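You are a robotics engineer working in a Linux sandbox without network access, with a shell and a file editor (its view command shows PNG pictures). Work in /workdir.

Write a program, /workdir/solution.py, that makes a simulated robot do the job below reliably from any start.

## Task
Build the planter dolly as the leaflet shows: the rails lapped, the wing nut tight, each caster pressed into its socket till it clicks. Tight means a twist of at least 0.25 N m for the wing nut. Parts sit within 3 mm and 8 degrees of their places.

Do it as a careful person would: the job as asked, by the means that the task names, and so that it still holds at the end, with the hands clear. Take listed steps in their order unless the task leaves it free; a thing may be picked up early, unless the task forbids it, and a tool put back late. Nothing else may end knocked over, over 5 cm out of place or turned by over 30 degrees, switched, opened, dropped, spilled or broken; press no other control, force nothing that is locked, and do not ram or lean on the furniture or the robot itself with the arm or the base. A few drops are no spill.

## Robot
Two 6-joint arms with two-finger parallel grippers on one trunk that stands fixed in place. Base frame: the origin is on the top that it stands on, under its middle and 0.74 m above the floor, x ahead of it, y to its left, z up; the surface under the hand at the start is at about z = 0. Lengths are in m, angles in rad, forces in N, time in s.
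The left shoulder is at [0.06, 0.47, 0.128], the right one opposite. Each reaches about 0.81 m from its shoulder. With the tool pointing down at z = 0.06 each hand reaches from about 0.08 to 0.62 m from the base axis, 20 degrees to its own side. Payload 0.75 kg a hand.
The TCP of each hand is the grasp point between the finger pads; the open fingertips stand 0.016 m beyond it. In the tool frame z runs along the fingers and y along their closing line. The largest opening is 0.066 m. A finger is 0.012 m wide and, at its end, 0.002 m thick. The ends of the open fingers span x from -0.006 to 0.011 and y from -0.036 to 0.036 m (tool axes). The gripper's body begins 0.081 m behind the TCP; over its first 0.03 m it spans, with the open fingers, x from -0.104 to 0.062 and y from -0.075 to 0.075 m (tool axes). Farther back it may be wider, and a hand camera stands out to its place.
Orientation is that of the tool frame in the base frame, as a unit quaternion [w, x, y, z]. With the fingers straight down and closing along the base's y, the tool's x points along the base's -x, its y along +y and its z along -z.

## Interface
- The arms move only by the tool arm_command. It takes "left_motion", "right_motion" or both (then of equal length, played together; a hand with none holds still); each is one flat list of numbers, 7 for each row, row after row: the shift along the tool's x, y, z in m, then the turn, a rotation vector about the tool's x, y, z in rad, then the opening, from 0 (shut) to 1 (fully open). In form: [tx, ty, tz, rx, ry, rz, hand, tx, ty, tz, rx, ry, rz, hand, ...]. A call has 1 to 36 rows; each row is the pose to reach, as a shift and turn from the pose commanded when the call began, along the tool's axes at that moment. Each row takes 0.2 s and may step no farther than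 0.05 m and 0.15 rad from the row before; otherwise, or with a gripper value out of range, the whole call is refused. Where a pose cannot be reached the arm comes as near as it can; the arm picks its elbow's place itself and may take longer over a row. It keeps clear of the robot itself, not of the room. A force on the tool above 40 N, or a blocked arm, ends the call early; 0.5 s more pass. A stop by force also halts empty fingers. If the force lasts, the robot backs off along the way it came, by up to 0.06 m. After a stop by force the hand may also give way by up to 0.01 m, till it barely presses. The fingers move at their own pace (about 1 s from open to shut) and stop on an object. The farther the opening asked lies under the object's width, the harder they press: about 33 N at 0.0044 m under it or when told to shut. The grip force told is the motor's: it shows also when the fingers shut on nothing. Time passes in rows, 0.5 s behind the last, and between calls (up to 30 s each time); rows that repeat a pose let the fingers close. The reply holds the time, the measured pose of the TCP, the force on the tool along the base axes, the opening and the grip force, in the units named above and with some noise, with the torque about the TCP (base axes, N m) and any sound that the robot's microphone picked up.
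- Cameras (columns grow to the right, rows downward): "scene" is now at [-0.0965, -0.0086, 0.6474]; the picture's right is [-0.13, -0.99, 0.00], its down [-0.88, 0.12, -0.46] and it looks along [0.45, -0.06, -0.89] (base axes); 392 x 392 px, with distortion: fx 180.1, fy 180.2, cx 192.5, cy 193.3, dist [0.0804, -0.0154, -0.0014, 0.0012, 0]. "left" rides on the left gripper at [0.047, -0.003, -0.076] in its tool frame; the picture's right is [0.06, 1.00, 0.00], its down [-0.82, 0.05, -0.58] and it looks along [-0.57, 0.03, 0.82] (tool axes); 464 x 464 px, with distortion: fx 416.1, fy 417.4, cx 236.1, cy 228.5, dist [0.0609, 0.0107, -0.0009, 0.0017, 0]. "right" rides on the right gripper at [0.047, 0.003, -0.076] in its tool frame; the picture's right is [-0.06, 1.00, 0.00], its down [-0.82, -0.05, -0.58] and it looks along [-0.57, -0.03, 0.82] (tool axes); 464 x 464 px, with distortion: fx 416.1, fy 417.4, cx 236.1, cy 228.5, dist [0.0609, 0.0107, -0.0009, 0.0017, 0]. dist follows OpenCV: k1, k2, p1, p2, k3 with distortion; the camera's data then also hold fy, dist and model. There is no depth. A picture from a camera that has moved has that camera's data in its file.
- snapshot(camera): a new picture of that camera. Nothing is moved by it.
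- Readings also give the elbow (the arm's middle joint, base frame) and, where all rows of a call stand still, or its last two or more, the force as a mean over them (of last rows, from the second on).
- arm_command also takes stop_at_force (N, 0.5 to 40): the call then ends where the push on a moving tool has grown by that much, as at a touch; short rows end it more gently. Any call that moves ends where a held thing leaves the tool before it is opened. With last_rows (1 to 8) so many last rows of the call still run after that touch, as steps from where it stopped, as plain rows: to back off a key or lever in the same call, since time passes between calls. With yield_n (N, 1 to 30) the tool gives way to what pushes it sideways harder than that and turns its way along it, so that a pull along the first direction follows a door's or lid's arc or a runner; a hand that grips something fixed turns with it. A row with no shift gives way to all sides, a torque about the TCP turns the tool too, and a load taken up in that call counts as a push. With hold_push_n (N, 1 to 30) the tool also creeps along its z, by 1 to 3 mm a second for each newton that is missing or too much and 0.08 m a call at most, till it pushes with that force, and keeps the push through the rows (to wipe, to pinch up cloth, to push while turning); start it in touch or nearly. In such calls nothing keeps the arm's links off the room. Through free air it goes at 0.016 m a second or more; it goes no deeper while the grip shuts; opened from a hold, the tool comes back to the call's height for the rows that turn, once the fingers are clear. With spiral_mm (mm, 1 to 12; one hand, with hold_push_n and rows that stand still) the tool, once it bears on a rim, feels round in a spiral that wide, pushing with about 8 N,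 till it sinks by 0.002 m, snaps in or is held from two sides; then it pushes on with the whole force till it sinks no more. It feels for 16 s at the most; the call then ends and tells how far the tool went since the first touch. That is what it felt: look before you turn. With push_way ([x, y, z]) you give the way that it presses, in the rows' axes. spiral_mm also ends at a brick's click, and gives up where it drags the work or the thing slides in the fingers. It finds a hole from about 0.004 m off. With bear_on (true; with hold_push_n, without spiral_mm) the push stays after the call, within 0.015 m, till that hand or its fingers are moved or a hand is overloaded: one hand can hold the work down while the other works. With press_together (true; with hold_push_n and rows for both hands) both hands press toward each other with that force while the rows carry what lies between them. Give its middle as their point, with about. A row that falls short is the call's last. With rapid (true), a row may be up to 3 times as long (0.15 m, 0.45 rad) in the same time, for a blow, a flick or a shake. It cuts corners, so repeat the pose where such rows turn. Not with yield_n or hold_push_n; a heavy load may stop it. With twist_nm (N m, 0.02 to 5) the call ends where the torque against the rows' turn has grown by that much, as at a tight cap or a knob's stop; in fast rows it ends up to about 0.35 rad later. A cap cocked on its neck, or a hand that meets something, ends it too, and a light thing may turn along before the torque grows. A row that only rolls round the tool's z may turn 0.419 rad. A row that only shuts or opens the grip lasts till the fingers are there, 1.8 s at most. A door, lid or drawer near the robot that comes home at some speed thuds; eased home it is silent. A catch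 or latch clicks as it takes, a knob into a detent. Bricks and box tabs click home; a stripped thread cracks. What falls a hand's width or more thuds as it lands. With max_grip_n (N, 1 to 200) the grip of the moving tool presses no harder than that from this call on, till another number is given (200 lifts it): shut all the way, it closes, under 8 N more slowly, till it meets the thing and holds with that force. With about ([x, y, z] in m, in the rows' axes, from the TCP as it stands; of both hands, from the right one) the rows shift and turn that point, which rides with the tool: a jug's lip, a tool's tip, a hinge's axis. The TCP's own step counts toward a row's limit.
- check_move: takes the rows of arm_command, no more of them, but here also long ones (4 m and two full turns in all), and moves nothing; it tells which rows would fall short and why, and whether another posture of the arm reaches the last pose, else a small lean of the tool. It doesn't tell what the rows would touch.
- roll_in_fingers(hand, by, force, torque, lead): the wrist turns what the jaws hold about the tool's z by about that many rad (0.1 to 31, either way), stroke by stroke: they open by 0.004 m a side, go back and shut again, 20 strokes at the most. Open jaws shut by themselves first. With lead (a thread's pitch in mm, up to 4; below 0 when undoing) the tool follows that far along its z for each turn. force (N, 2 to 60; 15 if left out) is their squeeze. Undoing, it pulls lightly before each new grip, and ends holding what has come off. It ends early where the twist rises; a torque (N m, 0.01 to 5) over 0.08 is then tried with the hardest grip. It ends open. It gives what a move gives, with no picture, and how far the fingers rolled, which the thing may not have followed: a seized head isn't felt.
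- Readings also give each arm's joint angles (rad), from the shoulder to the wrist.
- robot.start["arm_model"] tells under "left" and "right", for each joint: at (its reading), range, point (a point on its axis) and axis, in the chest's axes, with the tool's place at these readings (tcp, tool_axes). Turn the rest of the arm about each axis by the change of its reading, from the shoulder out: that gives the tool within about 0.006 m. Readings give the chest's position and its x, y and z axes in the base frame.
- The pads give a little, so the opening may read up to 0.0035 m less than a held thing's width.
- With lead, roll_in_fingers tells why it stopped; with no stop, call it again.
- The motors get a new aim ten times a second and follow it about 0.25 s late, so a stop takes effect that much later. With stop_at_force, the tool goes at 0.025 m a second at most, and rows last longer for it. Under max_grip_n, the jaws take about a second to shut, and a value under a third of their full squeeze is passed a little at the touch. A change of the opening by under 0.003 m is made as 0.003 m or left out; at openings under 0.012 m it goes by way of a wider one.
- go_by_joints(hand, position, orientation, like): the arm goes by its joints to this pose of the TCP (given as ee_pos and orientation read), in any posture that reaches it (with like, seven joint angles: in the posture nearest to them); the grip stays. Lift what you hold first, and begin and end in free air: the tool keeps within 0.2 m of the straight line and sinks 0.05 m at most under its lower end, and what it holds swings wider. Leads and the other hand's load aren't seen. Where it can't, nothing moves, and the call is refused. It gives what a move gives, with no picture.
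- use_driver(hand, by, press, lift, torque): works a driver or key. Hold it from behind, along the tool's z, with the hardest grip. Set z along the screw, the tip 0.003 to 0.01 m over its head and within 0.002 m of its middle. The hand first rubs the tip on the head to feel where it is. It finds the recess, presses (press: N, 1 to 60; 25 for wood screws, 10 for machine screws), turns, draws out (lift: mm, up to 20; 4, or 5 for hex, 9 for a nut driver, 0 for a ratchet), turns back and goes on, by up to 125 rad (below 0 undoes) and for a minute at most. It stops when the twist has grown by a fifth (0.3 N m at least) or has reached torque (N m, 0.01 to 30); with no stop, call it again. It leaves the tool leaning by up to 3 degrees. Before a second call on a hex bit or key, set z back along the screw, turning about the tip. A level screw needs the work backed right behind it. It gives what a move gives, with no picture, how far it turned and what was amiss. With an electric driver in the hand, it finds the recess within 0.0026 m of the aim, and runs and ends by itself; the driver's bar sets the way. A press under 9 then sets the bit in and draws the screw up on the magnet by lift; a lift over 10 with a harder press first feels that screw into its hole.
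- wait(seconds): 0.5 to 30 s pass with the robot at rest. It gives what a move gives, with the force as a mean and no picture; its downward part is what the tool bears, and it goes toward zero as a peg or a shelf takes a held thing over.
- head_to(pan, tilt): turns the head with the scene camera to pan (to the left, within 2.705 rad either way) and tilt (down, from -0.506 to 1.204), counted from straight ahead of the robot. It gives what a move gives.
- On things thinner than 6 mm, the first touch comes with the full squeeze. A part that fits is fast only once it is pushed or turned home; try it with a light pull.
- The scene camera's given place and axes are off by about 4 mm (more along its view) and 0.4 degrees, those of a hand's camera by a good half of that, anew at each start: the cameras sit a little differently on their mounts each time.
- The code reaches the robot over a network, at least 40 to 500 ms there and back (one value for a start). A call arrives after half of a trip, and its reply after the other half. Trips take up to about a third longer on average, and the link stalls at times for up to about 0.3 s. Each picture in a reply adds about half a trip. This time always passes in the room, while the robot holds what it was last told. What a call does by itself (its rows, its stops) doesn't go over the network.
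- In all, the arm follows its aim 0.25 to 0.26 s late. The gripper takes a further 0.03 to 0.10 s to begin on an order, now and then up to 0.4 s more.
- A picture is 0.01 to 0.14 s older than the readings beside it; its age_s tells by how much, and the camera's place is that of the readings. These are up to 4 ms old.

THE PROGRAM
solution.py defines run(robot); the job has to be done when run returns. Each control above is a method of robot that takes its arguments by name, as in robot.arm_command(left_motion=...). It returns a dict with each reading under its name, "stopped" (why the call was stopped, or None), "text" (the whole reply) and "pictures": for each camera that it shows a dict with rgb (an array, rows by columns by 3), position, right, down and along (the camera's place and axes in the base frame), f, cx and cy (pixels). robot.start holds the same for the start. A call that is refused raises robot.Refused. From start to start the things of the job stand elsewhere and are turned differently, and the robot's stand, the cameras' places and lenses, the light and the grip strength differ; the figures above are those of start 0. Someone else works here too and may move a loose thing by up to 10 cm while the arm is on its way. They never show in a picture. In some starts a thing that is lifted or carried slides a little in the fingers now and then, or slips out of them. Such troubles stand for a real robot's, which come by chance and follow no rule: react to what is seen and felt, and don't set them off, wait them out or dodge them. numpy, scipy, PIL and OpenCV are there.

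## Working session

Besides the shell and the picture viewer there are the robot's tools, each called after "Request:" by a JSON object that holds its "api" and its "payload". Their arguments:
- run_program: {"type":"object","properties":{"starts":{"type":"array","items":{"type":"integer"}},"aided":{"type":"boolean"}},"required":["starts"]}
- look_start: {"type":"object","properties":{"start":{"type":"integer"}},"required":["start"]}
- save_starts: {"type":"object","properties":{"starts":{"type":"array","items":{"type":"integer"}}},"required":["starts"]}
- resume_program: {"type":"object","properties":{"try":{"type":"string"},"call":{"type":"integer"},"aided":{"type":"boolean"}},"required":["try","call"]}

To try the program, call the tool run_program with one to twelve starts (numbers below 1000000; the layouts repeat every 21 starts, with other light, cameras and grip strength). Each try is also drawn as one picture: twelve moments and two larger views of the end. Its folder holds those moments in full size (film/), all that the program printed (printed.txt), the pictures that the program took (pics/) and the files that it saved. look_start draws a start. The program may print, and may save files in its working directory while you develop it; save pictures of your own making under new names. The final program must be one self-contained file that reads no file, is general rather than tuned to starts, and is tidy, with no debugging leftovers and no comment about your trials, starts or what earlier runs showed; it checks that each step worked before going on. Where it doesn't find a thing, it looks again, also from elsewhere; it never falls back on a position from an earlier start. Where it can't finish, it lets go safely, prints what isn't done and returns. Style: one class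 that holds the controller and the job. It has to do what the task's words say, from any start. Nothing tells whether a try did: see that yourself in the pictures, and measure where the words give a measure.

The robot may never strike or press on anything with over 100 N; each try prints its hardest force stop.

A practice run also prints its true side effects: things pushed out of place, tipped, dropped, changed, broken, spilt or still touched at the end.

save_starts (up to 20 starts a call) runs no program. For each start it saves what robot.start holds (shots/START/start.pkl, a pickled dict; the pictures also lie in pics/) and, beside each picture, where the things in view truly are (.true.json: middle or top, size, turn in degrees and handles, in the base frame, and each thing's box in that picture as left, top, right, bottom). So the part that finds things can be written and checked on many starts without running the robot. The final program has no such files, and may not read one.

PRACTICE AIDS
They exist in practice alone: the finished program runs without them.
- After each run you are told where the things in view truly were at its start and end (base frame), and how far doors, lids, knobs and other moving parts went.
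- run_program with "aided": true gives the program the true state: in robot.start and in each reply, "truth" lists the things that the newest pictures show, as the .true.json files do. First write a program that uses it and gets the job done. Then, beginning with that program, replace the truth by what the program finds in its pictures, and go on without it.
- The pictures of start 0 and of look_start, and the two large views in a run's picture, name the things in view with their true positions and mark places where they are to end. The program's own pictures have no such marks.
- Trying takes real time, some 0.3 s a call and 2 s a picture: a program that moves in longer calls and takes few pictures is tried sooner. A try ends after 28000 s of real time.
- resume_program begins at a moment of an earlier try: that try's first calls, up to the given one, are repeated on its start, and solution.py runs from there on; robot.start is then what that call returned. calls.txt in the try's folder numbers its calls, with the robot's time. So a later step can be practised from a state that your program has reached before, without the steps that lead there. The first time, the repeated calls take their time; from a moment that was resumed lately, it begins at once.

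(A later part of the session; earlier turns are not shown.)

```bash
cd /workdir; cat src/30_vision.py src/32_specks.py
```

```text
# ---------------------------------------------------------------- pictures

def undistorted(picture):
    """A picture as a pinhole camera would see it, with its colour gradients."""
    height, width = picture['rgb'].shape[:2]
    f, cx, cy = picture['f'], picture['cx'], picture['cy']
    lens = np.array([[f, 0, cx], [0, picture.get('fy', f), cy], [0, 0, 1]])
    pinhole = np.array([[f, 0, cx], [0, f, cy], [0, 0, 1]])
    xs, ys = cv2.initUndistortRectifyMap(lens, np.array(picture.get('dist', [0] * 5), float), None, pinhole,
                                         (width, height), cv2.CV_32FC1)
    rgb = cv2.remap(picture['rgb'], xs, ys, cv2.INTER_CUBIC, borderMode=cv2.BORDER_REPLICATE)
    red, green, blue = cv2.split(cv2.GaussianBlur(np.sqrt(rgb.astype(np.float32) + 8) * 16, (0, 0), 0.7))
    colour = np.dstack([(red + green + blue) * 0.233, (red - blue) * 1.3, (green - (red + blue) / 2) * 1.3])
    left, _, right = np.linalg.svd(np.array([picture['right'], picture['down'], picture['along']]).T)
    return Record(rgb=rgb, f=f, centre=np.array([cx, cy]), pinhole=pinhole,
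                  pose=frame(left @ right, picture['position']),
                  free=(xs > 1) & (ys > 1) & (xs < width - 2) & (ys < height - 2),
                  gx=cv2.Sobel(colour, cv2.CV_32F, 1, 0, scale=1 / 8),
                  gy=cv2.Sobel(colour, cv2.CV_32F, 0, 1, scale=1 / 8))


def project(view, points):
    """Pixels of points given in the camera's frame."""
    return points[..., :2] / np.maximum(points[..., 2:], 0.01) * view.f + view.centre


def rays(view, pixels):
    return np.c_[(pixels - view.centre) / view.f, np.ones(len(pixels))]


def onto_table(camera, directions, height=0.0):
    directions = directions @ camera[:3, :3].T
    return camera[:3, 3] + directions * (height - camera[2, 3]) / np.minimum(directions[:, 2:], -1e-3)


def in_picture(view, points):
    """Which of these points, given in the camera's frame, fall on the picture's free part."""
    columns, rows = np.rint(project(view, points)).astype(int).T
    height, width = view.free.shape
    inside = (points[:, 2] > 0.02) & (columns >= 0) & (rows >= 0) & (columns < width) & (rows < height)
    inside[inside] = view.free[rows[inside], columns[inside]]
    return inside


def silhouette(view, solids, pose):
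    """The pixels that these solids cover; pose is in the camera's frame."""
    mask = np.zeros(view.free.shape, np.uint8)
    for part in solids:
        corners = apply(pose, part.corners)
        if corners[:, 2].max() > 0.01:
            outline = cv2.convexHull(project(view, corners).clip(-2e4, 2e4).astype(np.float32))
            cv2.fillConvexPoly(mask, np.rint(outline).astype(np.int32), 1)
    return mask


def disc(radius):
    return cv2.getStructuringElement(cv2.MORPH_ELLIPSE, (2 * radius + 1, 2 * radius + 1))


# ---------------------------------------------------------------- fitting shapes to edges

def hidden(solids, eye, points):
    """Which points the solids hide from the eye."""
    covered = np.zeros(len(points), bool)
    sight = points - eye
    length = np.einsum('ij,ij->i', sight, sight)
    for part in solids:
        nearest = eye + sight * np.clip(sight @ (part.middle - eye) / length, 0, 1)[:, None]
        close = np.flatnonzero(~covered & (np.linalg.norm(nearest - part.middle, axis=1) < part.radius))
        if len(close):
            room = -0.12 * MM - (part.planes[:, :3] @ eye + part.planes[:, 3])
            rate = sight[close] @ part.planes[:, :3].T
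            rate[np.abs(rate) < 1e-12] = 1e-12
            crossing = room / rate
            enters, leaves = np.where(rate < 0, crossing, 0).max(1), np.where(rate > 0, crossing, 1).min(1)
            covered[close] = enters.clip(0) < leaves.clip(None, 1)
    return covered


def edge_samples(model, pose, view, others=(), spacing=5.0):
    """Points along the edges that this view shows of a shape: place, pixel, normal in the picture, weight."""
    seen = inverse(view.pose) @ pose
    eye = inverse(seen)[:3, 3]
    left, right = (np.einsum('ij,ij->i', n, eye - model.start) > 0 for n in (model.left, model.right))
    weight = np.where(left != right, 1.0, left * model.crease)
    start, end, weight = model.start[weight > 0], model.end[weight > 0], weight[weight > 0]
    steps = np.linalg.norm(project(view, apply(seen, start)) - project(view, apply(seen, end)), axis=1) / spacing
    count = np.ceil(steps).clip(1, 150).astype(int)
    edge = np.repeat(np.arange(len(count)), count)
    share = (np.arange(len(edge)) - (np.cumsum(count) - count)[edge] + 0.5) / count[edge]
    points = start[edge] + (end - start)[edge] * share[:, None]
    keep = in_picture(view, apply(seen, points))
    keep[keep] = ~hidden(model.solids, eye, points[keep] + unit(eye - points[keep]) * model.relief)
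    for other in others:
        into = inverse(other.pose) @ pose
        keep[keep] = ~hidden(other.kind.shape.solids, apply(into, eye), apply(into, points[keep]))
    places = apply(seen, points[keep])
    along = (end - start)[edge[keep]] @ seen[:3, :3].T
    tangent = unit(along[:, :2] * places[:, 2:] - places[:, :2] * along[:, 2:])
    return Record(places=places, pixels=project(view, places), normals=np.c_[-tangent[:, 1], tangent[:, 0]],
                  weights=(weight * np.minimum(steps / count, 1))[edge[keep]])


def nearest_edges(view, samples, reach):
    """For each sample: how many pixels along its normal the likeliest edge lies, and how clear it is."""
    steps = np.arange(-reach - 1, reach + 2)
    grid = (samples.pixels[:, None] + samples.normals[:, None] * steps[:, None]).astype(np.float32)
    gx, gy = (cv2.remap(g, grid, None, cv2.INTER_LINEAR) for g in (view.gx, view.gy))
    across = ((gx * samples.normals[:, 0, None, None] + gy * samples.normals[:, 1, None, None]) ** 2).sum(2)
    strength = np.sqrt(across) * (across / ((gx * gx + gy * gy).sum(2) + 1e-3)) ** 2
    middle = strength[:, 1:-1]
    peaks = (middle >= strength[:, :-2]) & (middle > strength[:, 2:]) & (middle > 1.2)
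    merit = peaks * middle / (middle + 5) * np.exp(-0.5 * (steps[1:-1] / (0.7 * reach)) ** 2)
    best, each = merit.argmax(1), np.arange(len(merit))
    before, top, after = (strength[each, best + k] for k in range(3))
    between = np.clip(0.5 * (before - after) / np.minimum(before - 2 * top + after, -1e-6), -0.5, 0.5)
    return steps[best + 1] + between, np.where(merit[each, best] > 0, top / (top + 5), 0)


def edge_maps(view):
    """For each of eight directions across an edge: how clear such an edge is at or right beside each pixel."""
    energy, maps = (view.gx * view.gx + view.gy * view.gy).sum(2) + 1e-3, []
    for angle in np.arange(8) * math.pi / 8:
        across = ((view.gx * math.cos(angle) + view.gy * math.sin(angle)) ** 2).sum(2)
        strength = np.sqrt(across) * (across / energy) ** 4
        maps.append(cv2.dilate(strength / (strength + 5), disc(2)) * view.free)
    return np.pad(maps, ((0, 0), (1, 1), (1, 1)))


def likely_moves(samples, view, centre, stray, swing):
    """The three moves over the table that best lay these samples on edges, within a shift of stray and a turn of
    swing about the centre."""
    if len(samples.weights) < 8:
        return []
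    some = slice(None, None, math.ceil(len(samples.weights) / 150))
    maps, into = edge_maps(view), inverse(view.pose)
    arms, normals = apply(view.pose, samples.places[some]) - centre, samples.normals[some]
    step = 3.5 * np.median(samples.places[:, 2]) / view.f
    shifts, turns = (np.linspace(-span, span, 2 * math.ceil(span / pace) + 1)
                     for span, pace in ((stray, step), (swing, step / np.linalg.norm(arms[:, :2], axis=1).max())))
    places = np.array(list(itertools.product(shifts, shifts, [0]))) + centre
    merits = []
    for turn in turns:
        pixels = project(view, apply(into, arms @ rz(turn).T + places[:, None]))
        columns, rows = np.rint(pixels + 1).astype(int).clip(0, np.array(maps.shape[:0:-1]) - 1).transpose(2, 0, 1)
        across = np.arctan2(normals[:, 1], normals[:, 0]) + turn * into[2, 2]
        merits.append(maps[np.rint(across * 8 / math.pi).astype(int) % 8, rows, columns] @ samples.weights[some])
    merits = np.reshape(merits, (len(turns), len(shifts), len(shifts)))
    peaks = sorted(np.argwhere(merits >= maximum_filter(merits, 5)), key=lambda peak: -merits[tuple(peak)])
    return [frame(rz(turns[k]), centre + (shifts[i], shifts[j], 0)) @ frame(place=-centre) for k, i, j in peaks[:3]]


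def fit(model, pose, views, axes, spread, others=(), farthest=10):
    """Moves a shape onto the edges in these views. spread: how far it may shift and turn about the given axes.

    The edges are sought up to farthest pixels off at first, then ever nearer.
    Returns its pose, the share of its outline that lies on edges (score), and that share for the direction
    in the axes' x-y plane that is least well borne out (weakest).
    """
    local, prior, twist = inverse(axes) @ pose, np.diag(1 / np.square(spread)), np.zeros(6)
    for reach in [r for r in (30, 22, 15, 10, 7, 5, 4, 3, 2, 2) if r <= farthest]:
        rows = []
        for view in views:
            samples = edge_samples(model, pose, view, others)
            if len(samples.weights):
                into = inverse(axes) @ view.pose
                pull = np.c_[samples.normals * view.f, -(samples.normals * (samples.pixels - view.centre)).sum(1)]
                pull = pull / samples.places[:, 2:] @ into[:3, :3].T
                lever = apply(into, samples.places) - twist[:3]
                rows.append(np.c_[pull, np.cross(lever, pull), samples.weights,
                                  np.transpose(nearest_edges(view, samples, reach))])
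        if sum(map(len, rows)) < 8:
            return Record(pose=pose, score=0.0, weakest=0.0)
        rows = np.concatenate(rows)
        slope, (weight, offset, clarity), step = rows[:, :6], rows[:, 6:].T, np.zeros(6)
        for _ in range(4):
            trust = weight * clarity / (1 + ((offset - slope @ step) / (0.25 * reach)) ** 2) ** 2 / (0.4 * reach) ** 2
            step = np.linalg.solve(slope.T @ (slope * trust[:, None]) + prior,
                                   slope.T @ (trust * offset) - prior @ twist)
        twist += step
        pose = axes @ from_twist(twist) @ local
    on_edge = weight * clarity * np.exp(-0.5 * (offset - slope @ step) ** 2)
    ways = np.square(unit(slope[:, :2]) @ np.array([rz(a * DEG)[0, :2] for a in range(0, 180, 5)]).T) ** 2
    return Record(pose=pose, score=on_edge.sum() / weight.sum(), weakest=(on_edge @ ways / (weight @ ways + 1)).min())


# ---------------------------------------------------------------- calibrating on the table's specks

# An arm's correction: its six joint offsets, the twist of its camera about the TCP, the twist of its base.
CORRECTION_SPREAD = np.array([15, 10, 10, 45, 30, 55, 0.2, 0.2, 0.3, 4, 4, 4, 5, 5, 2, 6, 6, 0.1]) / 1000


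def true_mount(views):
    """Where the camera that took these views sits on its gripper, going by the open fingertips in them."""
    given = views[0].mount
    fingers = Record(f=views[0].f, centre=views[0].centre, pose=given, free=np.ones_like(views[0].free),
                     gx=np.median([view.gx for view in views], 0), gy=np.median([view.gy for view in views], 0))
    found = fit(fingertip_outline(), np.eye(4), [fingers], np.eye(4), (0.01,) * 3 + (1e-4,) * 3, (), 30)
    return inverse(found.pose) @ given if found.score > 0.3 else given


def table_to_picture(view, origin, cell, height=0.0):
    """The homography from a grid on a level plane (rows along x, columns along y) into the picture."""
    grid = np.array([[0, cell, origin[0]], [cell, 0, origin[1]], [0, 0, height], [0, 0, 1]])
    return view.pinhole @ inverse(view.pose)[:3] @ grid


def find_specks(view, size=520, half=18):
    """The clearest light specks on the table: the ray to each, and the pattern round it seen from above."""
    bare = cv2.medianBlur(np.uint8(view.colours[TABLE]), 11) & view.free & (view.warmth < 0.5)
    origin = onto_table(view.pose, np.array([[0.0, 0.0, 1.0]]))[0, :2] - size * MM / 2
    homography = table_to_picture(view, origin, MM)
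    flat, bare = (cv2.warpPerspective(np.float32(layer), homography, (size, size),
                                      flags=cv2.INTER_LINEAR | cv2.WARP_INVERSE_MAP)
                  for layer in (view.warmth, cv2.erode(bare.astype(np.uint8), disc(4))))
    fine, coarse = (cv2.GaussianBlur(flat * bare, (0, 0), s) / (cv2.GaussianBlur(bare, (0, 0), s) + 1e-3)
                    for s in (1.3, 7))
    pattern = (fine - coarse) * bare
    peaks = (pattern >= cv2.dilate(pattern, disc(4))) & (cv2.erode(bare, disc(4)) > 0.99)
    rows, columns = np.nonzero(peaks[half:-half, half:-half])
    best = np.argsort(-pattern[rows + half, columns + half])[:120]
    offsets = np.arange(-half, half + 1, 2)
    window = np.exp(-0.5 * (offsets[:, None] ** 2 + offsets ** 2) / (0.6 * half) ** 2)
    pattern = np.tanh(pattern / 0.04)
    patches = [(pattern[r:r + 2 * half + 1:2, c:c + 2 * half + 1:2] * window).ravel()
               for r, c in zip(rows[best], columns[best])]
    pixels = np.c_[columns[best] + half, rows[best] + half, np.ones(len(best))] @ homography.T
    return Record(rays=rays(view, pixels[:, :2] / pixels[:, 2:]),
                  patterns=unit(np.reshape(patches, (len(best), window.size))))


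def base_error(hand, correction):
    return frame(place=SHOULDER[hand]) @ from_twist(correction[12:]) @ frame(place=-SHOULDER[hand])


def camera_pose(view, correction):
    """Where a hand camera truly was."""
    tool = base_error(view.hand, correction) @ forward(view.hand, view.q + correction[:6])
    return tool @ from_twist(correction[6:12]) @ view.mount


def matching_specks(views, reach, likeness):
    """The specks that two views share: (first view, second view, rays in the first, rays in the second)."""
    places = [onto_table(view.pose, view.specks.rays)[:, :2] for view in views]
    matches = []
    for (i, first), (j, second) in itertools.combinations(enumerate(views), 2):
        near = np.linalg.norm(places[i][:, None] - places[j], axis=2) < reach
        alike = first.specks.patterns @ second.specks.patterns.T * near
        if alike.size:
            a, b = np.nonzero((alike > likeness) & (alike >= alike.max(0)) & (alike >= alike.max(1)[:, None]))
            if len(a) >= 4:
                matches.append((i, j, first.specks.rays[a], second.specks.rays[b]))
    return matches


def adjusted(views, matches, corrections, scales):
    """The corrections of both arms that bring matching specks together, and what is left between them."""
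    def misses(values):
        cameras = [camera_pose(view, values.reshape(2, -1)[HANDS.index(view.hand)]) for view in views]
        return np.concatenate([(onto_table(cameras[i], a) - onto_table(cameras[j], b))[:, :2]
                               / (cameras[i][2, 3] + cameras[j][2, 3]) * 0.7 for i, j, a, b in matches])

    values = np.concatenate([corrections[hand] for hand in HANDS])
    prior = np.diag(1 / np.tile(CORRECTION_SPREAD, 2) ** 2)
    for scale in scales:
        miss = misses(values)
        slope = np.array([(misses(values + step) - miss).ravel() for step in np.eye(len(values)) * 1e-5]).T / 1e-5
        trust = np.repeat(1 / (1 + (miss ** 2).sum(1) / scale ** 2) ** 2, 2) / scale ** 2
        values -= np.linalg.solve(slope.T @ (slope * trust[:, None]) + prior,
                                  slope.T @ (trust * miss.ravel()) + prior @ values)
    return dict(zip(HANDS, values.reshape(2, -1))), np.linalg.norm(misses(values), axis=1)
```

```bash
cd /workdir; cat src/34_search.py src/40_helpers.py src/42_grasps.py
```

```text
# ---------------------------------------------------------------- finding things

WORK_AREA = np.array([[-0.04, -0.76], [0.76, 0.76]])
CLOSE_SPREAD, SEATED_SPREAD = (0.004, 0.004, 0.0005, 0.001, 0.001, 0.04), (0.004, 0.004, 0.004, 0.02, 0.02, 0.2)
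FLAT_SPREAD, FREE_SPREAD = (0.01, 0.01, 0.0006, 0.003, 0.003, 0.2), (0.008, 0.008, 0.008, 0.25, 0.25, 0.2)


def classify(view, tints):
    """Adds to the view which pixels may show the table, grey parts, wood or an orange socket.

    Colours count from the blue table top's. tints collects how that looks to this camera, for views with little of it.
    """
    red, green, blue = cv2.split(np.log(cv2.GaussianBlur(view.rgb.astype(np.float32), (0, 0), 0.8) + 8))
    warmth, redness = red - blue, red - green
    table = view.free & (np.abs(warmth - np.percentile(warmth[view.free], 20)) < 0.1)
    tints.append((np.median(warmth[table]), np.median(redness[table])))
    usual = np.median(tints[:30], axis=0)
    tint = tints[-1] if abs(tints[-1][0] - usual[0]) < 0.1 else np.float32(usual)
    warmth, redness = warmth - tint[0], redness - tint[1]
    brightest = view.rgb.max(2)
    glare = brightest > 245
    orange = (warmth > np.where(glare, 0.75, 0.85)) & (redness > np.where(glare, 0.33, 0.47))
    wood = (warmth > np.where(glare, 0.18, 0.4)) & ((warmth < 1.1) | (redness < np.where(glare, 0.45, 0.62)))
    view.colours = {TABLE: warmth < 0.13, GREY: (warmth >= 0.13) & (warmth < 0.42), WOOD: wood, ORANGE: orange}
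    view.warmth, view.hue = warmth, redness - 0.45 * warmth


def outline_in(view, item):
    return silhouette(view, item.kind.shape.solids, inverse(view.pose) @ item.pose)


def unexplained(view, things):
    """The weight of each pixel as a sign of something new: none where a known thing accounts for it."""
    weight = view.free.astype(np.float32)
    for item in things:
        covers = cv2.dilate(outline_in(view, item), disc(2)) > 0
        if item.kind.colour is None or item.kind is LEAFLET:
            weight[covers] = 0
        else:
            weight[covers & view.colours[item.kind.colour]] = -0.3
    return np.where(view.free, weight, 0)


def overhead(views, weights, colour, height, area, cell):
    """Seen from above at this height: +1 where the views agree on the colour, -1 where none shows it."""
    size = np.ceil((area[1] - area[0]) / cell).astype(int)
    total = np.zeros((*size, 2), np.float32)
    for view, weight in zip(views, weights):
        layers = np.dstack([np.where(view.colours[colour], weight, -np.abs(weight)), np.abs(weight)])
        total += cv2.warpPerspective(layers, table_to_picture(view, area[0], cell, height), size[::-1],
                                     flags=cv2.INTER_LINEAR | cv2.WARP_INVERSE_MAP)
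    return total[..., 0] / np.maximum(total[..., 1], 0.8)


def table_area(views):
    """The part of the work area that the table top covers."""
    bare = overhead(views, [np.float32(view.free) for view in views], TABLE, 0, WORK_AREA, 4 * MM) > 0.5
    columns = np.flatnonzero(bare.mean(0) > 0.15)[[0, -1]]
    return np.c_[WORK_AREA[:, 0], WORK_AREA[0, 1] + columns * 4 * MM]


def footprint(model, pose, cell, half):
    """A shape seen from above, in a square of cells round the origin."""
    mask = np.zeros((2 * half + 1, 2 * half + 1), np.uint8)
    for part in model.solids:
        corners = (apply(pose, part.corners)[:, 1::-1] / cell + half) * 16
        cv2.fillConvexPoly(mask, cv2.convexHull(np.rint(corners).astype(np.int32)), 1, shift=4)
    return mask


def proposals(of_kind, views, weights, area, floor):
    """The poses, resting at the height floor, at which a kind's footprint best matches its colour."""
    model = of_kind.shape
    cell = max(1.5 * MM, model.radius / 38)
    half = math.ceil(model.radius / cell) + 4
    found = []
    for way in of_kind.rests:
        level = 0 if of_kind is LEAFLET else apply(way.pose, model.middle)[2] * (1 if of_kind.colour == GREY else 1.5)
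        signs = overhead(views, weights, of_kind.colour, floor + level, area, cell)
        if signs.max() < 0.3:
            continue
        yaws = np.linspace(0, way.period, max(1, round(way.period * model.radius / cell / 3)), endpoint=False)
        poses = [frame(rz(yaw)) @ way.pose for yaw in yaws]
        best, choice = np.full(signs.shape, -1, np.float32), np.zeros(signs.shape, int)
        for k, pose in enumerate(poses):
            inner = footprint(model, pose, cell, half)
            border = cv2.dilate(inner, disc(4)) - cv2.dilate(inner, disc(1))
            stamp = inner / inner.sum() - 0.35 * border / border.sum()
            match = cv2.filter2D(signs, -1, stamp, borderType=cv2.BORDER_CONSTANT)
            choice[match > best] = k
            best = np.maximum(best, match)
        for row, column in zip(*np.nonzero((best >= cv2.dilate(best, disc(3))) & (best > 0.15))):
            place = np.r_[area[0] + cell * np.array([row, column]), floor]
            found.append((best[row, column], shifted(poses[choice[row, column]], place)))
    return sorted(found, key=lambda pair: -pair[0])[:12]


def facing(views, item):
    """The views that show a good part of this thing, best first."""
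    points = apply(item.pose, item.kind.shape.skin[::7])
    shares = [in_picture(view, apply(inverse(view.pose), points)).mean() for view in views]
    merit = [share / np.linalg.norm(view.pose[:3, 3] - middle_of(item)) for share, view in zip(shares, views)]
    return [views[k] for k in np.argsort(merit)[::-1] if shares[k] > 0.35 * max(shares) and shares[k] > 0.05]


def neighbours(item, things, reach=0.06):
    return [other for other in things if other is not item
            and spacing_of(item, other) < other.kind.shape.radius + item.kind.shape.radius + reach]


def colour_match(item, views, weights):
    """The share of a thing's outline that has its colour in these views, and how well its hue suits it."""
    right = wrong = hue = 0
    for view, weight in zip(views, weights):
        inside = cv2.erode(outline_in(view, item), disc(1)) > 0
        hits = inside & view.colours[item.kind.colour] & (weight > 0)
        right, hue = right + hits.sum(), hue + view.hue[hits].sum()
        wrong += np.abs(weight[inside & ~hits]).sum()
    return right / (right + wrong + 20), item.kind.hue * hue / (right + 1)


def examined(item, views, things, weights):
    """Fits a proposed thing to the views and returns how well it is borne out by edges and colour."""
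    chosen = facing(views, item)[:4]
    others = neighbours(item, things)
    flat = max((fit(item.kind.shape, item.pose, chosen, frame(place=middle_of(item)), FLAT_SPREAD, others, reach)
                for reach in ((10, 22) if item.kind.colour == WOOD else (10,))), key=lambda found: found.score)
    item.pose, score = flat.pose, flat.score
    if len(chosen) > 1 and item.kind is not LEAFLET:
        free = fit(item.kind.shape, item.pose, chosen, frame(place=middle_of(item)), FREE_SPREAD, others)
        if free.score > score + 0.08 and apply(free.pose, item.kind.shape.corners)[:, 2].min() > -2 * MM:
            item.pose, score = free.pose, free.score - 0.04
    share, hue = colour_match(item, chosen, [w for view in chosen for v, w in zip(views, weights) if v is view])
    return score * min(1.0, share / 0.7) ** 2 + hue


def candidates(of_kind, count, views, things, weights, area):
    """Likely things of a kind, on the table or on top of the wooden things."""
    floors = [(area, 0.0)]
    for item in things if of_kind.name in GRASPS else ():
        corners = apply(item.pose, item.kind.shape.corners)
        span = np.array([corners.min(0)[:2] - of_kind.shape.radius, corners.max(0)[:2] + of_kind.shape.radius])
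        if item.kind.colour == WOOD:
            floors.append((span, item.pose[2, 3] + (36 if item.kind is CASTER_BLOCK else 26) * MM))
    places = [pair for span, floor in floors for pair in proposals(of_kind, views, weights, span, floor)]
    return [thing(of_kind, pose) for _, pose in sorted(places, key=lambda pair: -pair[0])[:count]]


def leaning(item, views, things):
    """The thing at about this place, in whichever attitude suits the edges in the views best."""
    model, middle = item.kind.shape, middle_of(item)
    chosen, others = facing(views, item)[:3], neighbours(item, things)
    if item.kind in RAILS:
        turns = [rz(heading(item.pose)) @ ry(pitch * DEG) @ rx(roll * DEG)
                 for roll in range(0, 360, 45) for pitch in (0, 10, -10)]
        floors, reach = (0, 0.018), 22
    else:
        turns = Rotation.random(60 if item.kind is SOCKET else 300, 0).as_matrix()
        floors, reach = [apply(item.pose, model.corners)[:, 2].min()], 10
    poses = [shifted(resting(model, turn, floor), middle * [1, 1, 0]) for turn in turns for floor in floors]
    fits = [fit(model, pose, chosen, frame(place=apply(pose, model.middle)), FREE_SPREAD, others, reach)
            for pose in poses]
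    best = max(fits, key=lambda found: found.score * (apply(found.pose, model.corners)[:, 2].min() > -3 * MM))
    return thing(item.kind, best.pose)


def discover(kinds, views, things, area, last_seen=(), askew=False):
    """Looks in the views, also where they last were, for the things of these kinds that are not among the known.

    askew: they may have fallen over or lean on something, as a rail near its last place always may.
    """
    weights = [unexplained(view, things) for view in views]
    missing = {k.name: k.count - sum(item.kind is k for item in things) for k in kinds}
    tried = [item for k in kinds if missing[k.name]
             for item in candidates(k, 3 * missing[k.name] + 3, views, things, weights, area)]
    fallen = []
    for k, item in enumerate(tried):
        former, earlier = ([spacing_of(item, other) for other in others if other.kind is item.kind]
                           for others in (last_seen, tried[:k]))
        if (askew or item.kind in RAILS and min(former, default=1) < 0.2) and min(earlier, default=1) > 12 * MM:
            fallen.append(leaning(item, views, things))
    tried += [thing(item.kind, item.pose) for item in last_seen if missing.get(item.kind.name)]
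    merits = [(examined(item, views, things, weights) - doubt, item)
              for items, doubt in ((tried, 0), (fallen, 0.05)) for item in items]
    found = []
    for merit, item in sorted(merits, key=lambda pair: -pair[0]):
        if merit > 0.25 and missing[item.kind.name]:
            if (height_map(found)[cell_of(apply(item.pose, item.kind.shape.skin))] > 0).mean() < 0.3:
                found.append(item)
                missing[item.kind.name] -= 1
    return found


# ---------------------------------------------------------------- the gripper's room

GRIPPER_BODY = gripper_body()
BODY_POINTS = skin(GRIPPER_BODY, 20 * MM)
SHUT_FINGER_POINTS = skin([finger_solid(1, 0)], 6 * MM)
BALL = solid(40 * unit(np.array([d for d in itertools.product((-1, 0, 1), repeat=3) if any(d)], float)) * 1.4)


def gripper_points(width):
    finger = SHUT_FINGER_POINTS + [0, width / 2, 0]
    return np.r_[finger, finger * [1, -1, 1], BODY_POINTS]


def row_count(hand, start, end, stride):
    """How many rows a move between two sets of joint angles takes."""
    poses = [forward(hand, q) for q in np.linspace(start, end, 7)]
    distance, angle = np.max([apart(a, b) for a, b in itertools.pairwise(poses)], axis=0) * 6
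    return max(1, math.ceil(max(distance / stride, angle / 0.135)))


# ---------------------------------------------------------------- grasps

FINGERTIP = 16 * MM
ACROSS_X, ACROSS_Y, ACROSS_Z = rz(-90 * DEG), np.eye(3), rx(90 * DEG)


def pinches(point, across, width, angles, reaches, pad=4, cost=0.0, early=0):
    """Tool poses in a part's frame that pinch it at a point (mm), closing along the y axis of the turn across.

    angles: how far the tool leans, about that axis, from pointing down that turn's z; reaches: how far the
    fingertips go past the point; pad: where the point lies along the tool's x; early: how far above its
    seat the part has to be let go.
    """
    grasps = []
    for angle, flip, reach in itertools.product(angles, (0, math.pi), reaches):
        turn = across @ ry(angle * DEG) @ TOOL_DOWN @ rz(flip)
        spot = np.array([pad * MM, 0, FINGERTIP - reach * MM])
        grasps.append(Record(pose=frame(turn, np.array(point) * MM - turn @ spot), spot=spot, width=width * MM,
                             cost=cost + 0.1 * (max(reaches) - reach), early=early * MM))
    return grasps


def rail_grasps(places, cost):
    """Across the rail; a grasp costs more the farther off the middle it is, or if the camera faces away from it."""
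    grasps = []
    for x, side in itertools.product(places, (1, -1)):
        for grasp in pinches((side * x, 0, 13), ACROSS_Y, 45, range(-30, 31, 10), (9,), cost=cost + x / 50):
            grasp.cost += 3.0 * (side * grasp.pose[0, 0] < 0)
            grasps.append(grasp)
    return grasps


def both_ways(*angles):
    return [sign * angle for angle in angles for sign in (1, -1)]


TIPPED = [0, *both_ways(20, 35, 40, 45, 50, 55, 60, 75, 90, 105, 120, 135, 160)]
STEEP = both_ways(70, 90, 110)
GRASPS = {
    BOLT_RAIL.name: rail_grasps((34, 50, 70), 0),
    CROSS_RAIL.name: rail_grasps((42, 55, 75), 8)
    + pinches((0, 0, 23.2), ACROSS_Y, 45, (0, -10, 10), (3,), pad=4.75, early=10),
    SOCKET.name: pinches((0, 0, 26), ACROSS_X, 24, range(-180, 180, 10), (4.5,))
    + pinches((0, 0, 9), ACROSS_X, 15, both_ways(120, 135, 145, 170), (4.5,), cost=2),
    NUT.name: pinches((0, 0, 16.3), ACROSS_X, 41, TIPPED, (5, 3.5))
    + pinches((0, 0, 16.3), ACROSS_X, 41, both_ways(120), (2,), cost=3)
    + pinches((0, 0, 6.3), ACROSS_Z, 12.6, (0, 180), (3,), pad=4.75, cost=2),
    CASTER.name: pinches(AXLE, ACROSS_X, 46, TIPPED, (5.5,))
    + pinches(AXLE, ry(30 * DEG) @ ACROSS_X, 46, STEEP, (5.5,), cost=1)
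    + pinches(AXLE, ry(60 * DEG) @ ACROSS_X, 46, STEEP, (5.5,), cost=1.5)
    + [grasp for tread in (-55, -20, 15, 50, 85) for grasp in
       pinches(ry(tread * DEG) @ UP * 18 + AXLE, ACROSS_Y, 19, (tread - 15, tread, tread + 15), (4.5,), cost=1)]
    + [grasp for roll in (0, -22, 22) for z, angles in ((-11, both_ways(110)), (-18.5, STEEP))
       for grasp in pinches((0, 0, z), rz(roll * DEG) @ ACROSS_X, 7.8, angles, (4.5,), pad=4.75, cost=3 - z / 9)],
}
NUT_TURNING = pinches((0, 0, 10.5), rz(-19 * DEG), 18, (0,), (4,), pad=0.5)
RAIL_TURNING = [grasp for roll, width, depth in ((0, 45, 26), (90, 26, 45), (180, 45, 26), (270, 26, 45))
                for x in both_ways(65, 90) for grasp in
                pinches(rx(roll * DEG) @ (x, 0, depth / 2 - 13) + UP * 13, rx(roll * DEG), width,
                        np.sign(x) * np.array([38, 45]), (9,), cost=abs(x) / 30)]
LAYOVERS = {of_kind.name: [way.pose for way in of_kind.rests[:2 if of_kind is NUT else 3]] for of_kind in SMALL_PARTS}
LAYOVERS |= {rail.name: [resting(rail.shape, ry(pitch * DEG)) for pitch in (0, 90, -90)] for rail in RAILS}


def pokes(point, width):
    """Tool poses that set the fingertips, this far apart, down on a point of a part."""
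    return [grasp for k in range(6) for grasp in pinches(point, rz(k * 30 * DEG), width, (0,), (0,))]


PRESSES = {CROSS_RAIL.name: [g for x in (-18, 18) for g in pinches((x, 0, 26), ACROSS_X, 0, (0,), (0,))],
           SOCKET.name: pokes((0, 0, 31), 14), CASTER.name: pokes((12, 0, 58), 0)}
SWEEPS = [grasp for y in (0, 6, -6) for across, cost in ((ACROSS_Y, 0), (ACROSS_X, 1))
          for grasp in pinches((0, y, 0), across, 0, (0, 25, -25), (0,), cost=cost + abs(y) / 8)]


def entry(tip, travel, safe):
    """How a part goes in (mm): its leading point's z, that point's way from mouth to seat, and how far it
    must be in before the hand may let go."""
    return Record(tip=np.array([0, 0, tip * MM]), travel=travel * MM, safe=safe * MM)


ENTRIES = {CROSS_RAIL.name: entry(13, 27, 15.8), NUT.name: entry(0, 14, 2), SOCKET.name: entry(0, 19, 6),
           CASTER.name: entry(-25.2, 25.2, 8)}


def spun(pose, count=24):
    """A pose turned in even steps about its own z."""
    return [pose @ frame(rz(k * 2 * math.pi / count)) for k in range(count)]


def same_looking(item):
    """The poses in which a part would look as it does now."""
    return spun(item.pose) if item.kind is SOCKET else [item.pose]


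def one_of_each(ways):
    """Of ways sorted by cost, the cheapest for each hand and grasp."""
    return sorted({(way.hand, id(way.grasp)): way for way in ways[::-1]}.values(), key=lambda way: way.cost)


def strain(q):
    """How awkward a posture is: it grows near the joints' limits."""
    return 2 * np.exp(-np.minimum(q - JOINT_LOW, JOINT_HIGH - q) / 0.15).sum()


GRIP_SPREAD = (0.004, 0.001, 0.004, 0.05, 0.08, 0.05)
SLIPS = [(0, 0, 0, roll, 0, yaw) for roll, yaw in ((0, 0), *itertools.product(both_ways(0.07), repeat=2))]
SLIPS += [(x, 0, z, 0, swing, 0) for swing in (0, *both_ways(0.15, 0.3, 0.5))
          for z in (0, 0.005, -0.005, 0.01) for x in (0, 0.005, -0.005)]
TOUCH_FORCE, SEAT_TOLERANCE, CREEP = 7, 3.5 * MM, np.array([0.85, 1, 0.85, 1, 1, 1])
RETRIES = [(0, 0, 0)] * 2 + [(1.6, 0, 1), (-1.6, 0, -1), (0, 1.6, 0), (0, -1.6, 0), (0, 0, 0)]
RETRIES += [(x, y, 0) for x, y in itertools.product(both_ways(1.6), repeat=2)]
JAW_GAP, BACK_OFF, HOVER, SWEEP, GRIP_TOLERANCE = 7 * MM, 55 * MM, 45 * MM, 35 * MM, 5 * MM
LEVELS = 0.05, 0.08, 0.12, 0.16, 0.22
SITE_MARGIN, LAYOVER_COST, SETBACKS = 12 * MM, 3.0, 8
LAPPED = frame(rz(90 * DEG))
STEPS = CROSS_RAIL, NUT, SOCKET, CASTER
NUT_PITCH, NUT_SWING, NUT_TWIST, STROKE_END = 1.25 * MM, 56 * MM, 0.4, 2.6
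```

```bash
cd /workdir; cat src/50_motion.py src/60_look.py
```

```text
class DollyBuilder:
    """The robot's controller, its picture of the table, and the job."""

    def __init__(self, robot):
        self.robot = robot
        self.arms = {hand: Record(play=np.zeros(6), opening=1.0, correction=np.zeros(18), base=np.eye(4),
                                  tints=[], held=None, grasp=None, grip=None) for hand in HANDS}
        self.clicked = False
        self.read(robot.start)
        for hand, arm in self.arms.items():
            arm.mount = inverse(forward(hand, arm.q)) @ undistorted(robot.start['pictures'][hand]).pose
        self.robot_parts = [thing(MAST, np.eye(4))]
        self.robot_parts += [thing(ARM_BASE, frame(place=SHOULDER[hand] * [1, 1, 0])) for hand in HANDS]
        self.things, self.walls = [thing(UNSEEN, np.eye(4))], walls((0, 0))
        self.area = self.site = None
        self.mishaps = Counter()

    # ------------------------------------------------------------ moving

    def read(self, reply):
        self.reply = reply
        self.clicked |= any(sound in str(reply.get('heard')) for sound in ('snap', 'click'))
        for hand, arm in self.arms.items():
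            q = np.delete(reply[f'{hand}_joint angles'], 2) * READING_SIGN[hand]
            turn = Rotation.from_quat(np.roll(reply[f'{hand}_orientation'], -1)).as_matrix()
            arm.q = nearby_joints(hand, q, frame(turn, reply[f'{hand}_ee_pos']))
            arm.width = reply[f'{hand}_width']

    def tool(self, hand, q=None):
        """The tool's true pose, now or at these joint readings."""
        arm = self.arms[hand]
        return arm.base @ forward(hand, (arm.q if q is None else q) + arm.correction[:6])

    def joints(self, hand, pose, spare=0.0):
        """The joint readings at which the tool truly has this pose; None if that is out of range."""
        arm = self.arms[hand]
        q = backward(hand, inverse(arm.base) @ pose)
        if q is None:
            return None
        q -= arm.correction[:6]
        return q if (q > JOINT_LOW + spare).all() and (q < JOINT_HIGH - spare).all() else None

    def send(self, hand, poses, **options):
        """Plays rows that are given as poses in the frame of the commanded tool."""
        arm = self.arms[hand]
        rows = [float(value) for pose in poses for value in (*to_twist(pose), arm.opening)]
        self.read(self.robot.arm_command(**{f'{hand}_motion': rows}, **options))
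        if arm.held and abs(arm.width - arm.grasp.width) > GRIP_TOLERANCE:
            lost, arm.held = arm.held, None
            lost.pose = lost.pose if lost.built else self.tool(hand) @ arm.grip
            raise RuntimeError(f'the {lost.kind.name} slipped out of the fingers')

    def follow(self, hand, path, stride=0.035, slack=1.0, **options):
        """Moves through joint waypoints, leading each joint by its sag and its friction. False if it was stopped."""
        arm = self.arms[hand]
        q, command = arm.q, arm.q + sag(hand, arm.q) + arm.play
        origin, steps, play = command, [], arm.play
        for goal in path:
            ahead = np.where(np.abs(goal - q) > 0.001, JOINT_PLAY * np.sign(goal - q), play if steps else 0)
            ahead = play + (ahead - play) * slack
            start, end = q + sag(hand, q) + ahead, goal + sag(hand, goal) + ahead
            if np.abs(start - command).max() > 0.004:
                count = row_count(hand, command, start, 0.03)
                steps += [(row, q) for row in np.linspace(command, start, count + 1)[1:]]
            count = row_count(hand, start, end, stride)
            steps += [(start + (end - start) * k / count, q + (goal - q) * k / count) for k in range(1, count + 1)]
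            q, command, play = goal, end, ahead
        for first in range(0, len(steps), 36):
            chunk, into = steps[first:first + 36], inverse(forward(hand, origin))
            before = steps[max(first + len(chunk) - 3, 0)][1] if len(steps) > 3 else arm.q
            self.send(hand, [into @ forward(hand, row) for row, _ in chunk], **options)
            origin = chunk[-1][0]
            if self.reply['stopped']:
                arm.play = np.zeros(6)
                return False
        moved = np.abs(arm.q - before) > 0.0015
        arm.play = np.where(moved & ((arm.q - before) * (q - before) > 0), JOINT_PLAY * np.sign(q - before),
                            np.clip(origin - arm.q - sag(hand, arm.q), -JOINT_PLAY, JOINT_PLAY))
        return True

    def line(self, hand, start, end, step=0.012):
        """Joint waypoints along a straight line between two tool poses; None if it leaves the arm's range."""
        twist = to_twist(inverse(start) @ end)
        count = math.ceil(max(np.linalg.norm(twist[:3]) / step, np.linalg.norm(twist[3:]) / 0.1, 1))
        path = [self.joints(hand, start @ from_twist(twist * k / count), -0.04) for k in range(1, count + 1)]
        return None if any(q is None for q in path) else path

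    def glide(self, hand, pose, **options):
        path = self.line(hand, self.tool(hand), pose)
        if path is None:
            raise RuntimeError(f'the {hand} arm cannot move straight there')
        return self.follow(hand, path, **options)

    def nudge(self, hand, point, target, **options):
        """Brings a point of the tool frame a short way to the target with the wrist held still; returns its miss."""
        q = self.arms[hand].q.copy()
        _, points, axes = arm_chain(hand, q)
        for _ in range(2):
            place = apply(self.tool(hand, q), point)
            q[:3] += np.linalg.solve(np.cross(axes[:3], place - points[:3]).T, target - place)
        self.follow(hand, [q], **options)
        return apply(self.tool(hand), point) - target

    def settle(self, hand, point, target, tolerance, tries=4):
        """Takes out the miss between a point of the tool frame and the target; returns what is left of it."""
        miss = apply(self.tool(hand), point) - target
        for _ in range(tries):
            if np.linalg.norm(miss * [1, 1, 0.6]) < tolerance:
                break
            miss = self.nudge(hand, point, target, slack=0.85)
            self.note('settle', miss * 1000)
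        return np.linalg.norm(miss)

    def bear(self, hand, force, turn=0.0, stride=0.3, **options):
        """Presses straight down with the blocked tool, and then turns it about its axis."""
        arm = self.arms[hand]
        rest = arm.q + sag(hand, arm.q)
        start, end = rest + arm.play, rest + bearing(hand, arm.q, force)
        end[5] = start[5]
        steps = [*np.linspace(start, end, math.ceil(np.abs(end - start).max() / 0.01) + 1)[1:]]
        steps += [*np.linspace(end, end + np.eye(6)[5] * turn, math.ceil(abs(turn) / stride) + 2)[1:]]
        self.send(hand, [inverse(forward(hand, start)) @ forward(hand, row) for row in steps], **options)
        arm.play = np.zeros(6) if self.reply['stopped'] else steps[-1] - arm.q - sag(hand, arm.q)

    def relax(self, hand):
        """Takes the commands back to where the joints are, so that the tool presses on nothing."""
        self.follow(hand, [self.arms[hand].q])

    def ease(self, hand, height):
        """Raises the command of a blocked tool so that it bears on nothing any more."""
        self.send(hand, [frame(place=self.tool(hand)[2, :3] * height)])

    def set_jaws(self, hand, width):
        self.arms[hand].opening = opening_for(width)
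        self.send(hand, [np.eye(4)])

    def terrain(self, without=()):
        return height_map([item for item in self.things + self.robot_parts + self.walls
                           if not any(item is other for other in [*without, *(a.held for a in self.arms.values())])])

    def moving_points(self, hand):
        """Points on the gripper and on what it holds, in the tool frame."""
        arm = self.arms[hand]
        points = gripper_points(arm.width)
        return np.r_[points, apply(arm.grip, arm.held.kind.shape.skin)] if arm.held else points

    def raised(self, hand, q, level, points):
        """Waypoints that lift the tool till its lowest point is at this level, drawing it in where the reach ends."""
        pose = self.tool(hand, q)
        rise = level - apply(pose, points)[:, 2].min()
        if rise < 3 * MM:
            return [q]
        inward = unit((SHOULDER[hand] - pose[:3, 3]) * [1, 1, 0])
        for pull in (0, 0.1, 0.25, 0.5, -0.25):
            path = self.line(hand, pose, shifted(pose, rise * (UP + pull * inward)), 0.03)
            if path:
                return [q, *path]
        return None

    def route(self, hand, start, goal, heights, levels):
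        """The lowest way between these joint angles that stays well over the heights; empty if there is none."""
        points = self.moving_points(hand)
        for level in levels:
            up, down = (self.raised(hand, q, level, points) for q in (start, goal))
            if up and down:
                count = 2 * row_count(hand, up[-1], down[-1], 0.03)
                across = np.linspace(up[-1], down[-1], count + 1)
                if all(headroom(heights, apply(self.tool(hand, q), points)) > 14 * MM for q in across[1:-1]):
                    return up[1:] + down[::-1]
        return []

    def routes(self, hand, goal):
        """Ways to these joint angles: straight or by a detour, with ever less room beside them."""
        ends, heights = (self.arms[hand].q, goal), self.terrain()
        detours = [[]] + [[self.joints(hand, shifted(self.tool(hand, q), (*aside, 0.06))) for q in chosen]
                          for aside in ((0.07, 0), (-0.07, 0), (0, 0.07), (0, -0.07), (0.15, 0))
                          for chosen in (ends[:1], ends[1:], ends)]
        detours += [[np.r_[pan * SIDE[hand], -0.2, 1.7, q[3:]] for q in ends] for pan in (-0.8, 0)]
        for margin, levels in ((14, LEVELS), (8, LEVELS), (8, [0.33]), (2, LEVELS)):
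            wide = widened(heights, margin * MM)
            for stops in ([ends[0], *detour, goal] for detour in detours if all(q is not None for q in detour)):
                legs = [self.route(hand, *leg, wide, levels) for leg in itertools.pairwise(stops)]
                if all(legs):
                    yield sum(legs, [])

    def travel(self, hand, goal):
        """Brings the arm to these joint angles through free air, with the other arm out of the way."""
        for other in HANDS:
            if other != hand and self.tool(other)[1, 3] * SIDE[other] < 0.48:
                self.park(other)
        self.go(hand, goal)

    def go(self, hand, goal):
        path = next(self.routes(hand, goal), None)
        if path is None:
            raise RuntimeError(f'there is no free way for the {hand} arm')
        if not self.follow(hand, path):
            raise RuntimeError(f'the {hand} arm was stopped on its way')

    def park(self, hand):
        self.go(hand, self.joints(hand, frame(rz(0.6 * SIDE[hand]) @ TOOL_DOWN, (0.31, 0.56 * SIDE[hand], 0.24))))

    # ------------------------------------------------------------ looking

    def look(self, hand):
        """A picture from this hand's camera once it has come to rest, with the fingers and both arms masked out."""
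        arm = self.arms[hand]
        self.read(self.robot.wait(seconds=0.5))
        view = undistorted(self.robot.snapshot(camera=hand)['pictures'][hand])
        view.hand, view.q, view.mount, view.tool = hand, arm.q, arm.mount, self.tool(hand)
        view.pose = camera_pose(view, arm.correction)
        into = inverse(view.pose)
        fingers = silhouette(view, [finger_solid(side, arm.width) for side in (-1, 1)], into @ view.tool)
        covered = cv2.dilate(fingers, disc(4 if arm.correction.any() else 12))
        for other, state in self.arms.items():
            shoulder, _, elbow, wrist = arm_chain(other, state.q)[1][:4]
            links = [*np.linspace(shoulder, elbow, 8), *np.linspace(elbow, wrist, 8)[:3 if other == hand else 8]]
            for point in links:
                if apply(into, point)[2] > 0.08:
                    covered |= silhouette(view, [BALL], into @ frame(place=point))
            if other != hand and apply(into, self.tool(other)[:3, 3])[2] > 0.05:
                parts = GRIPPER_BODY + [finger_solid(side, state.width) for side in (-1, 1)]
                covered |= silhouette(view, parts, into @ self.tool(other))
        view.free &= covered == 0
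        classify(view, arm.tints)
        return view

    def viewpoints(self, hand, target, distances, leans):
        """Joint angles from which the hand's camera looks at the target, at these slants and from all round."""
        arm = self.arms[hand]
        sight = arm.mount[:3, :3] @ unit(np.array([0, -0.08, 1]))
        found = []
        for distance, lean, yaw in itertools.product(distances, leans, np.arange(24) * 15 * DEG):
            turn = rz(yaw) @ ry(math.atan2(-sight[0], sight[2]) - lean) @ TOOL_DOWN
            q = self.joints(hand, frame(turn, target - turn @ (sight * distance + arm.mount[:3, 3])), 0.08)
            if q is not None:
                found.append(q)
        return found

    def free_poses(self, hand, candidates, margin=20 * MM):
        """Those of these joint angles at which the gripper has plenty of room."""
        wide, points = widened(self.terrain(), margin), self.moving_points(hand)
        return (q for q in candidates if headroom(wide, apply(self.tool(hand, q), points)) > margin)

    def scan(self, slant=0):
        """Pictures of the whole table, with the wrists turned a different way for each."""
        views = []
        for hand in HANDS:
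            self.arms[hand].opening = 1.0
            spots = [(0.5, 0.52), (0.4, 0.66), (0.3, 0.54), (0.19, 0.62), (0.14, 0.3), (0.3, 0.32), (0.48, 0.33),
                     (0.48, 0.09), (0.3, 0.1), (0.15, 0.1), (0.32, -0.06)]
            for k, (x, y) in enumerate(spots):
                wish = np.array([0.4, -0.4, 0])[(k + slant) % 3], np.array([0, 1.5, 2.6, -1.5])[(k + slant) % 4]
                options = self.viewpoints(hand, np.array([x, y * SIDE[hand], 0]), (0.4, 0.35), (0, 12 * DEG, 24 * DEG))
                options.sort(key=lambda q: 2 * abs(q[3] - wish[0]) + abs(q[5] - wish[1] * SIDE[hand]))
                q = next(self.free_poses(hand, options), None)
                if q is not None:
                    self.travel(hand, q)
                    views.append(self.look(hand))
        return views

    def calibrate(self, views):
        """Finds each arm's joint offsets and camera mount, and puts the views where they truly were."""
        for hand, arm in self.arms.items():
            own = [view for view in views if view.hand == hand]
            arm.mount = true_mount(own) if own else arm.mount
            for view in own:
                view.mount = arm.mount
        corrections = {hand: arm.correction for hand, arm in self.arms.items()}
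        for reach, likeness, scales in ((0.09, 0.6, (30, 20, 12, 8, 5, 3, 2)), (0.006, 0.6, (2, 1.5, 1.5))):
            for view in views:
                view.specks = find_specks(view)
            matches = matching_specks(views, reach, likeness)
            if not matches:
                return False
            corrections, misses = adjusted(views, matches, corrections, np.array(scales) * MM)
            for view in views:
                view.pose = camera_pose(view, corrections[view.hand])
        for hand, arm in self.arms.items():
            arm.correction, arm.base = corrections[hand], base_error(hand, corrections[hand])
        return (misses < 2 * MM).sum() > 300

    def survey(self):
        """Finds every thing on the table; the first time, it also calibrates the arms."""
        views, loose = [], [item for item in self.things if not item.done]
        for slant in range(3):
            views += self.scan(slant)
            if self.site is None:
                if not self.calibrate(views):
                    continue
                self.area = table_area(views)
                self.walls = walls(self.area[:, 1])
            found = self.find_dolly(views)
            if not found and any(item.done for item in self.things):
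                continue
            for kinds in SEARCHES:
                found += discover(kinds, views, found + self.robot_parts, self.area, loose)
            for of_kind in SMALL_PARTS if slant > 0 else ():
                found += discover([of_kind], views, found + self.robot_parts, self.area, askew=True)
            lacking = [k for kinds in SEARCHES for k in kinds if sum(item.kind is k for item in found) < k.count]
            if not lacking or (slant > 0 and all(k in SMALL_PARTS for k in lacking)):
                for rail in (item for item in found if item.kind is BOLT_RAIL):
                    rail.built |= any(old.kind is BOLT_RAIL and old.built and apart(old.pose, rail.pose)[0] < 0.015
                                      for old in self.things)
                self.things = found
                return
        raise RuntimeError('the rails, the blocks and the leaflet could not all be found')

    def find_dolly(self, views):
        """The lapped rails and the parts that are on them, wherever these views show them."""
        parts = [item for item in self.things if item.built]
        frames = discover([FRAME], views, self.robot_parts, self.area) if len(parts) > 1 else []
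        if not frames:
            return []
        before = self.first(BOLT_RAIL).pose
        now = min(spun(frames[0].pose, 4), key=lambda pose: apart(pose, before)[1])
        self.slide(parts, before, now)
        return self.inspected(parts, views)

    def inspected(self, parts, views):
        """Refines the rails' poses by these views, and returns those of the dolly's parts that are in place."""
        in_place = []
        for item in parts:
            others = [other for other in parts if other is not item]
            if not item.done and item.kind is not BOLT_RAIL:
                seen = thing(item.kind, item.pose)
                merit = examined(seen, views, others, [unexplained(view, others).clip(0) for view in views])
                if merit < 0.25 or spacing_of(seen, item) > 8 * MM:
                    continue
            if item.kind in RAILS:
                found = fit(item.kind.shape, item.pose, facing(views, item)[:4], frame(place=middle_of(item)),
                            CLOSE_SPREAD, others)
                riders = [other for other in others if other.kind in (SOCKET, CASTER)
                          and abs((inverse(item.pose) @ other.pose)[1, 3]) < 0.02]
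                self.slide([item, *riders], item.pose, found.pose)
            in_place.append(item)
        return in_place

    def views_of(self, target, distance, lean):
        """Two pictures of a place, from different sides."""
        hand = min(HANDS, key=lambda hand: np.linalg.norm(target - SHOULDER[hand]))
        options, views = self.viewpoints(hand, target, (distance,), (lean,)), []
        for _ in range(2):
            options.sort(key=lambda q: strain(q) + 0.3 * np.abs(q - self.arms[hand].q).max())
            q = next(self.free_poses(hand, options), None)
            if q is not None:
                self.travel(hand, q)
                views.append(self.look(hand))
                options = [other for other in options if apart(forward(hand, other), forward(hand, q))[1] > 70 * DEG]
        return views

    def visible_share(self, hand, q, points, besides):
        """How many of these points the hand's camera would see at these joint angles, and how nearly from above."""
        arm, tool = self.arms[hand], self.tool(hand, q)
        camera = tool @ arm.mount
        places = apply(inverse(camera), points)
        seen = (np.abs(places[:, :2]) < 0.48 * places[:, 2:]).all(1)
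        blockers = [([finger_solid(side, arm.width - 3 * MM) for side in (-1, 1)], tool)]
        blockers += [(item.kind.shape.solids, tool @ arm.grip if item is arm.held else item.pose)
                     for item in self.things if item is not besides]
        for solids, pose in blockers:
            seen &= ~hidden(solids, apply(inverse(pose), camera[:3, 3]), apply(inverse(pose), points))
        return (seen * unit(points - camera[:3, 3])[:, 2] ** 2).mean()

    def located(self, item, view, spread, centre=None, stray=0.02, swing=0.2):
        """A thing's pose as a close view shows it; None if it is not about where it is believed to be."""
        others = [other for other in neighbours(item, self.things, 0.15)
                  if not (item.kind is FRAME and other.kind in RAILS)]
        axes = frame(place=middle_of(item) if centre is None else centre)
        moves = likely_moves(edge_samples(item.kind.shape, item.pose, view, others), view, axes[:3, 3], stray, swing)
        fits = [fit(item.kind.shape, item.pose, [view], axes, spread, others, 15)]
        fits += [fit(item.kind.shape, move @ item.pose, [view], move @ axes, spread, others, 7) for move in moves]
        found = max(fits, key=lambda found: found.score + found.weakest)
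        share = colour_match(thing(item.kind, found.pose), [view], [unexplained(view, others).clip(0)])[0]
        self.note('sighted', item, view, found, share)
        return found.pose if found.score > 0.26 and found.weakest > 0.15 and share > 0.45 else None

    def confirm(self, item, view, centre=None, swing=0.2):
        """Checks that a thing is still in its place, and returns its pose as seen; the dolly moves as one."""
        if item.kind is SOCKET and abs(item.pose[2, 2]) > 0.9:
            pose = self.located(item, view, (*CLOSE_SPREAD[:5], 1e-4), centre, swing=0)
        else:
            pose = self.located(item, view, CLOSE_SPREAD, centre, swing=swing)
        if pose is None:
            item.done &= item.kind is not SOCKET
            raise RuntimeError(f'the {item.kind.name} is not where it was')
        pivot = frame(place=middle_of(item) if centre is None else centre)
        moving = [other for other in self.things if other.built] if item.built else [item]
        self.slide(moving, pivot, pose @ inverse(item.pose) @ pivot)
        return pose

    @staticmethod
    def slide(things, before, now):
        """Moves things over the table as a frame on them has moved."""
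        turn = rz(heading(now @ inverse(before)))
        motion = frame(turn, now[:3, 3] * [1, 1, 0]) @ frame(place=-before[:3, 3] * [1, 1, 0])
        for item in things:
            item.pose = motion @ item.pose

    def check_grip(self, hand, view):
        """Measures how the held part sits in the fingers, allowing for a slide or a swing between them.

        One picture tells distances poorly, so a small shift along the line of sight is mostly disregarded.
        """
        arm, model = self.arms[hand], self.arms[hand].held.kind.shape
        axes = view.tool @ frame(place=arm.grasp.spot)
        local, found = inverse(axes) @ view.tool @ arm.grip, None
        for k, slip in enumerate(map(from_twist, SLIPS)):
            trial = fit(model, axes @ slip @ local, [view], axes @ slip, GRIP_SPREAD, (), 15)
            if found is None or trial.score > found.score + 0.02:
                found = trial
            if found.score > 0.42 and k >= 13:
                break
        if arm.held.kind in RAILS and found.weakest < 0.15:
            slides = [fit(model, found.pose @ frame(place=(x, 0, 0)), [view], axes, GRIP_SPREAD, (), 15)
                      for x in np.arange(-0.11, 0.11, 0.006)]
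            slid = max(slides, key=lambda trial: trial.weakest)
            found = slid if slid.score > found.score + 0.05 else found
        self.note('held', arm.held, view, found, to_twist(inverse(axes) @ found.pose @ inverse(view.tool @ arm.grip) @ axes))
        if found.score > 0.25:
            before, now = (apply(pose, model.middle) for pose in (axes @ local, found.pose))
            sight = unit(now - view.pose[:3, 3])
            doubtful = np.clip(0.75 * sight @ (now - before), -1.8 * MM, 1.8 * MM)
            arm.grip = inverse(view.tool) @ shifted(found.pose, -doubtful * sight)
        arm.held.pose = view.tool @ arm.grip

    def note(self, *a):
        pass
```

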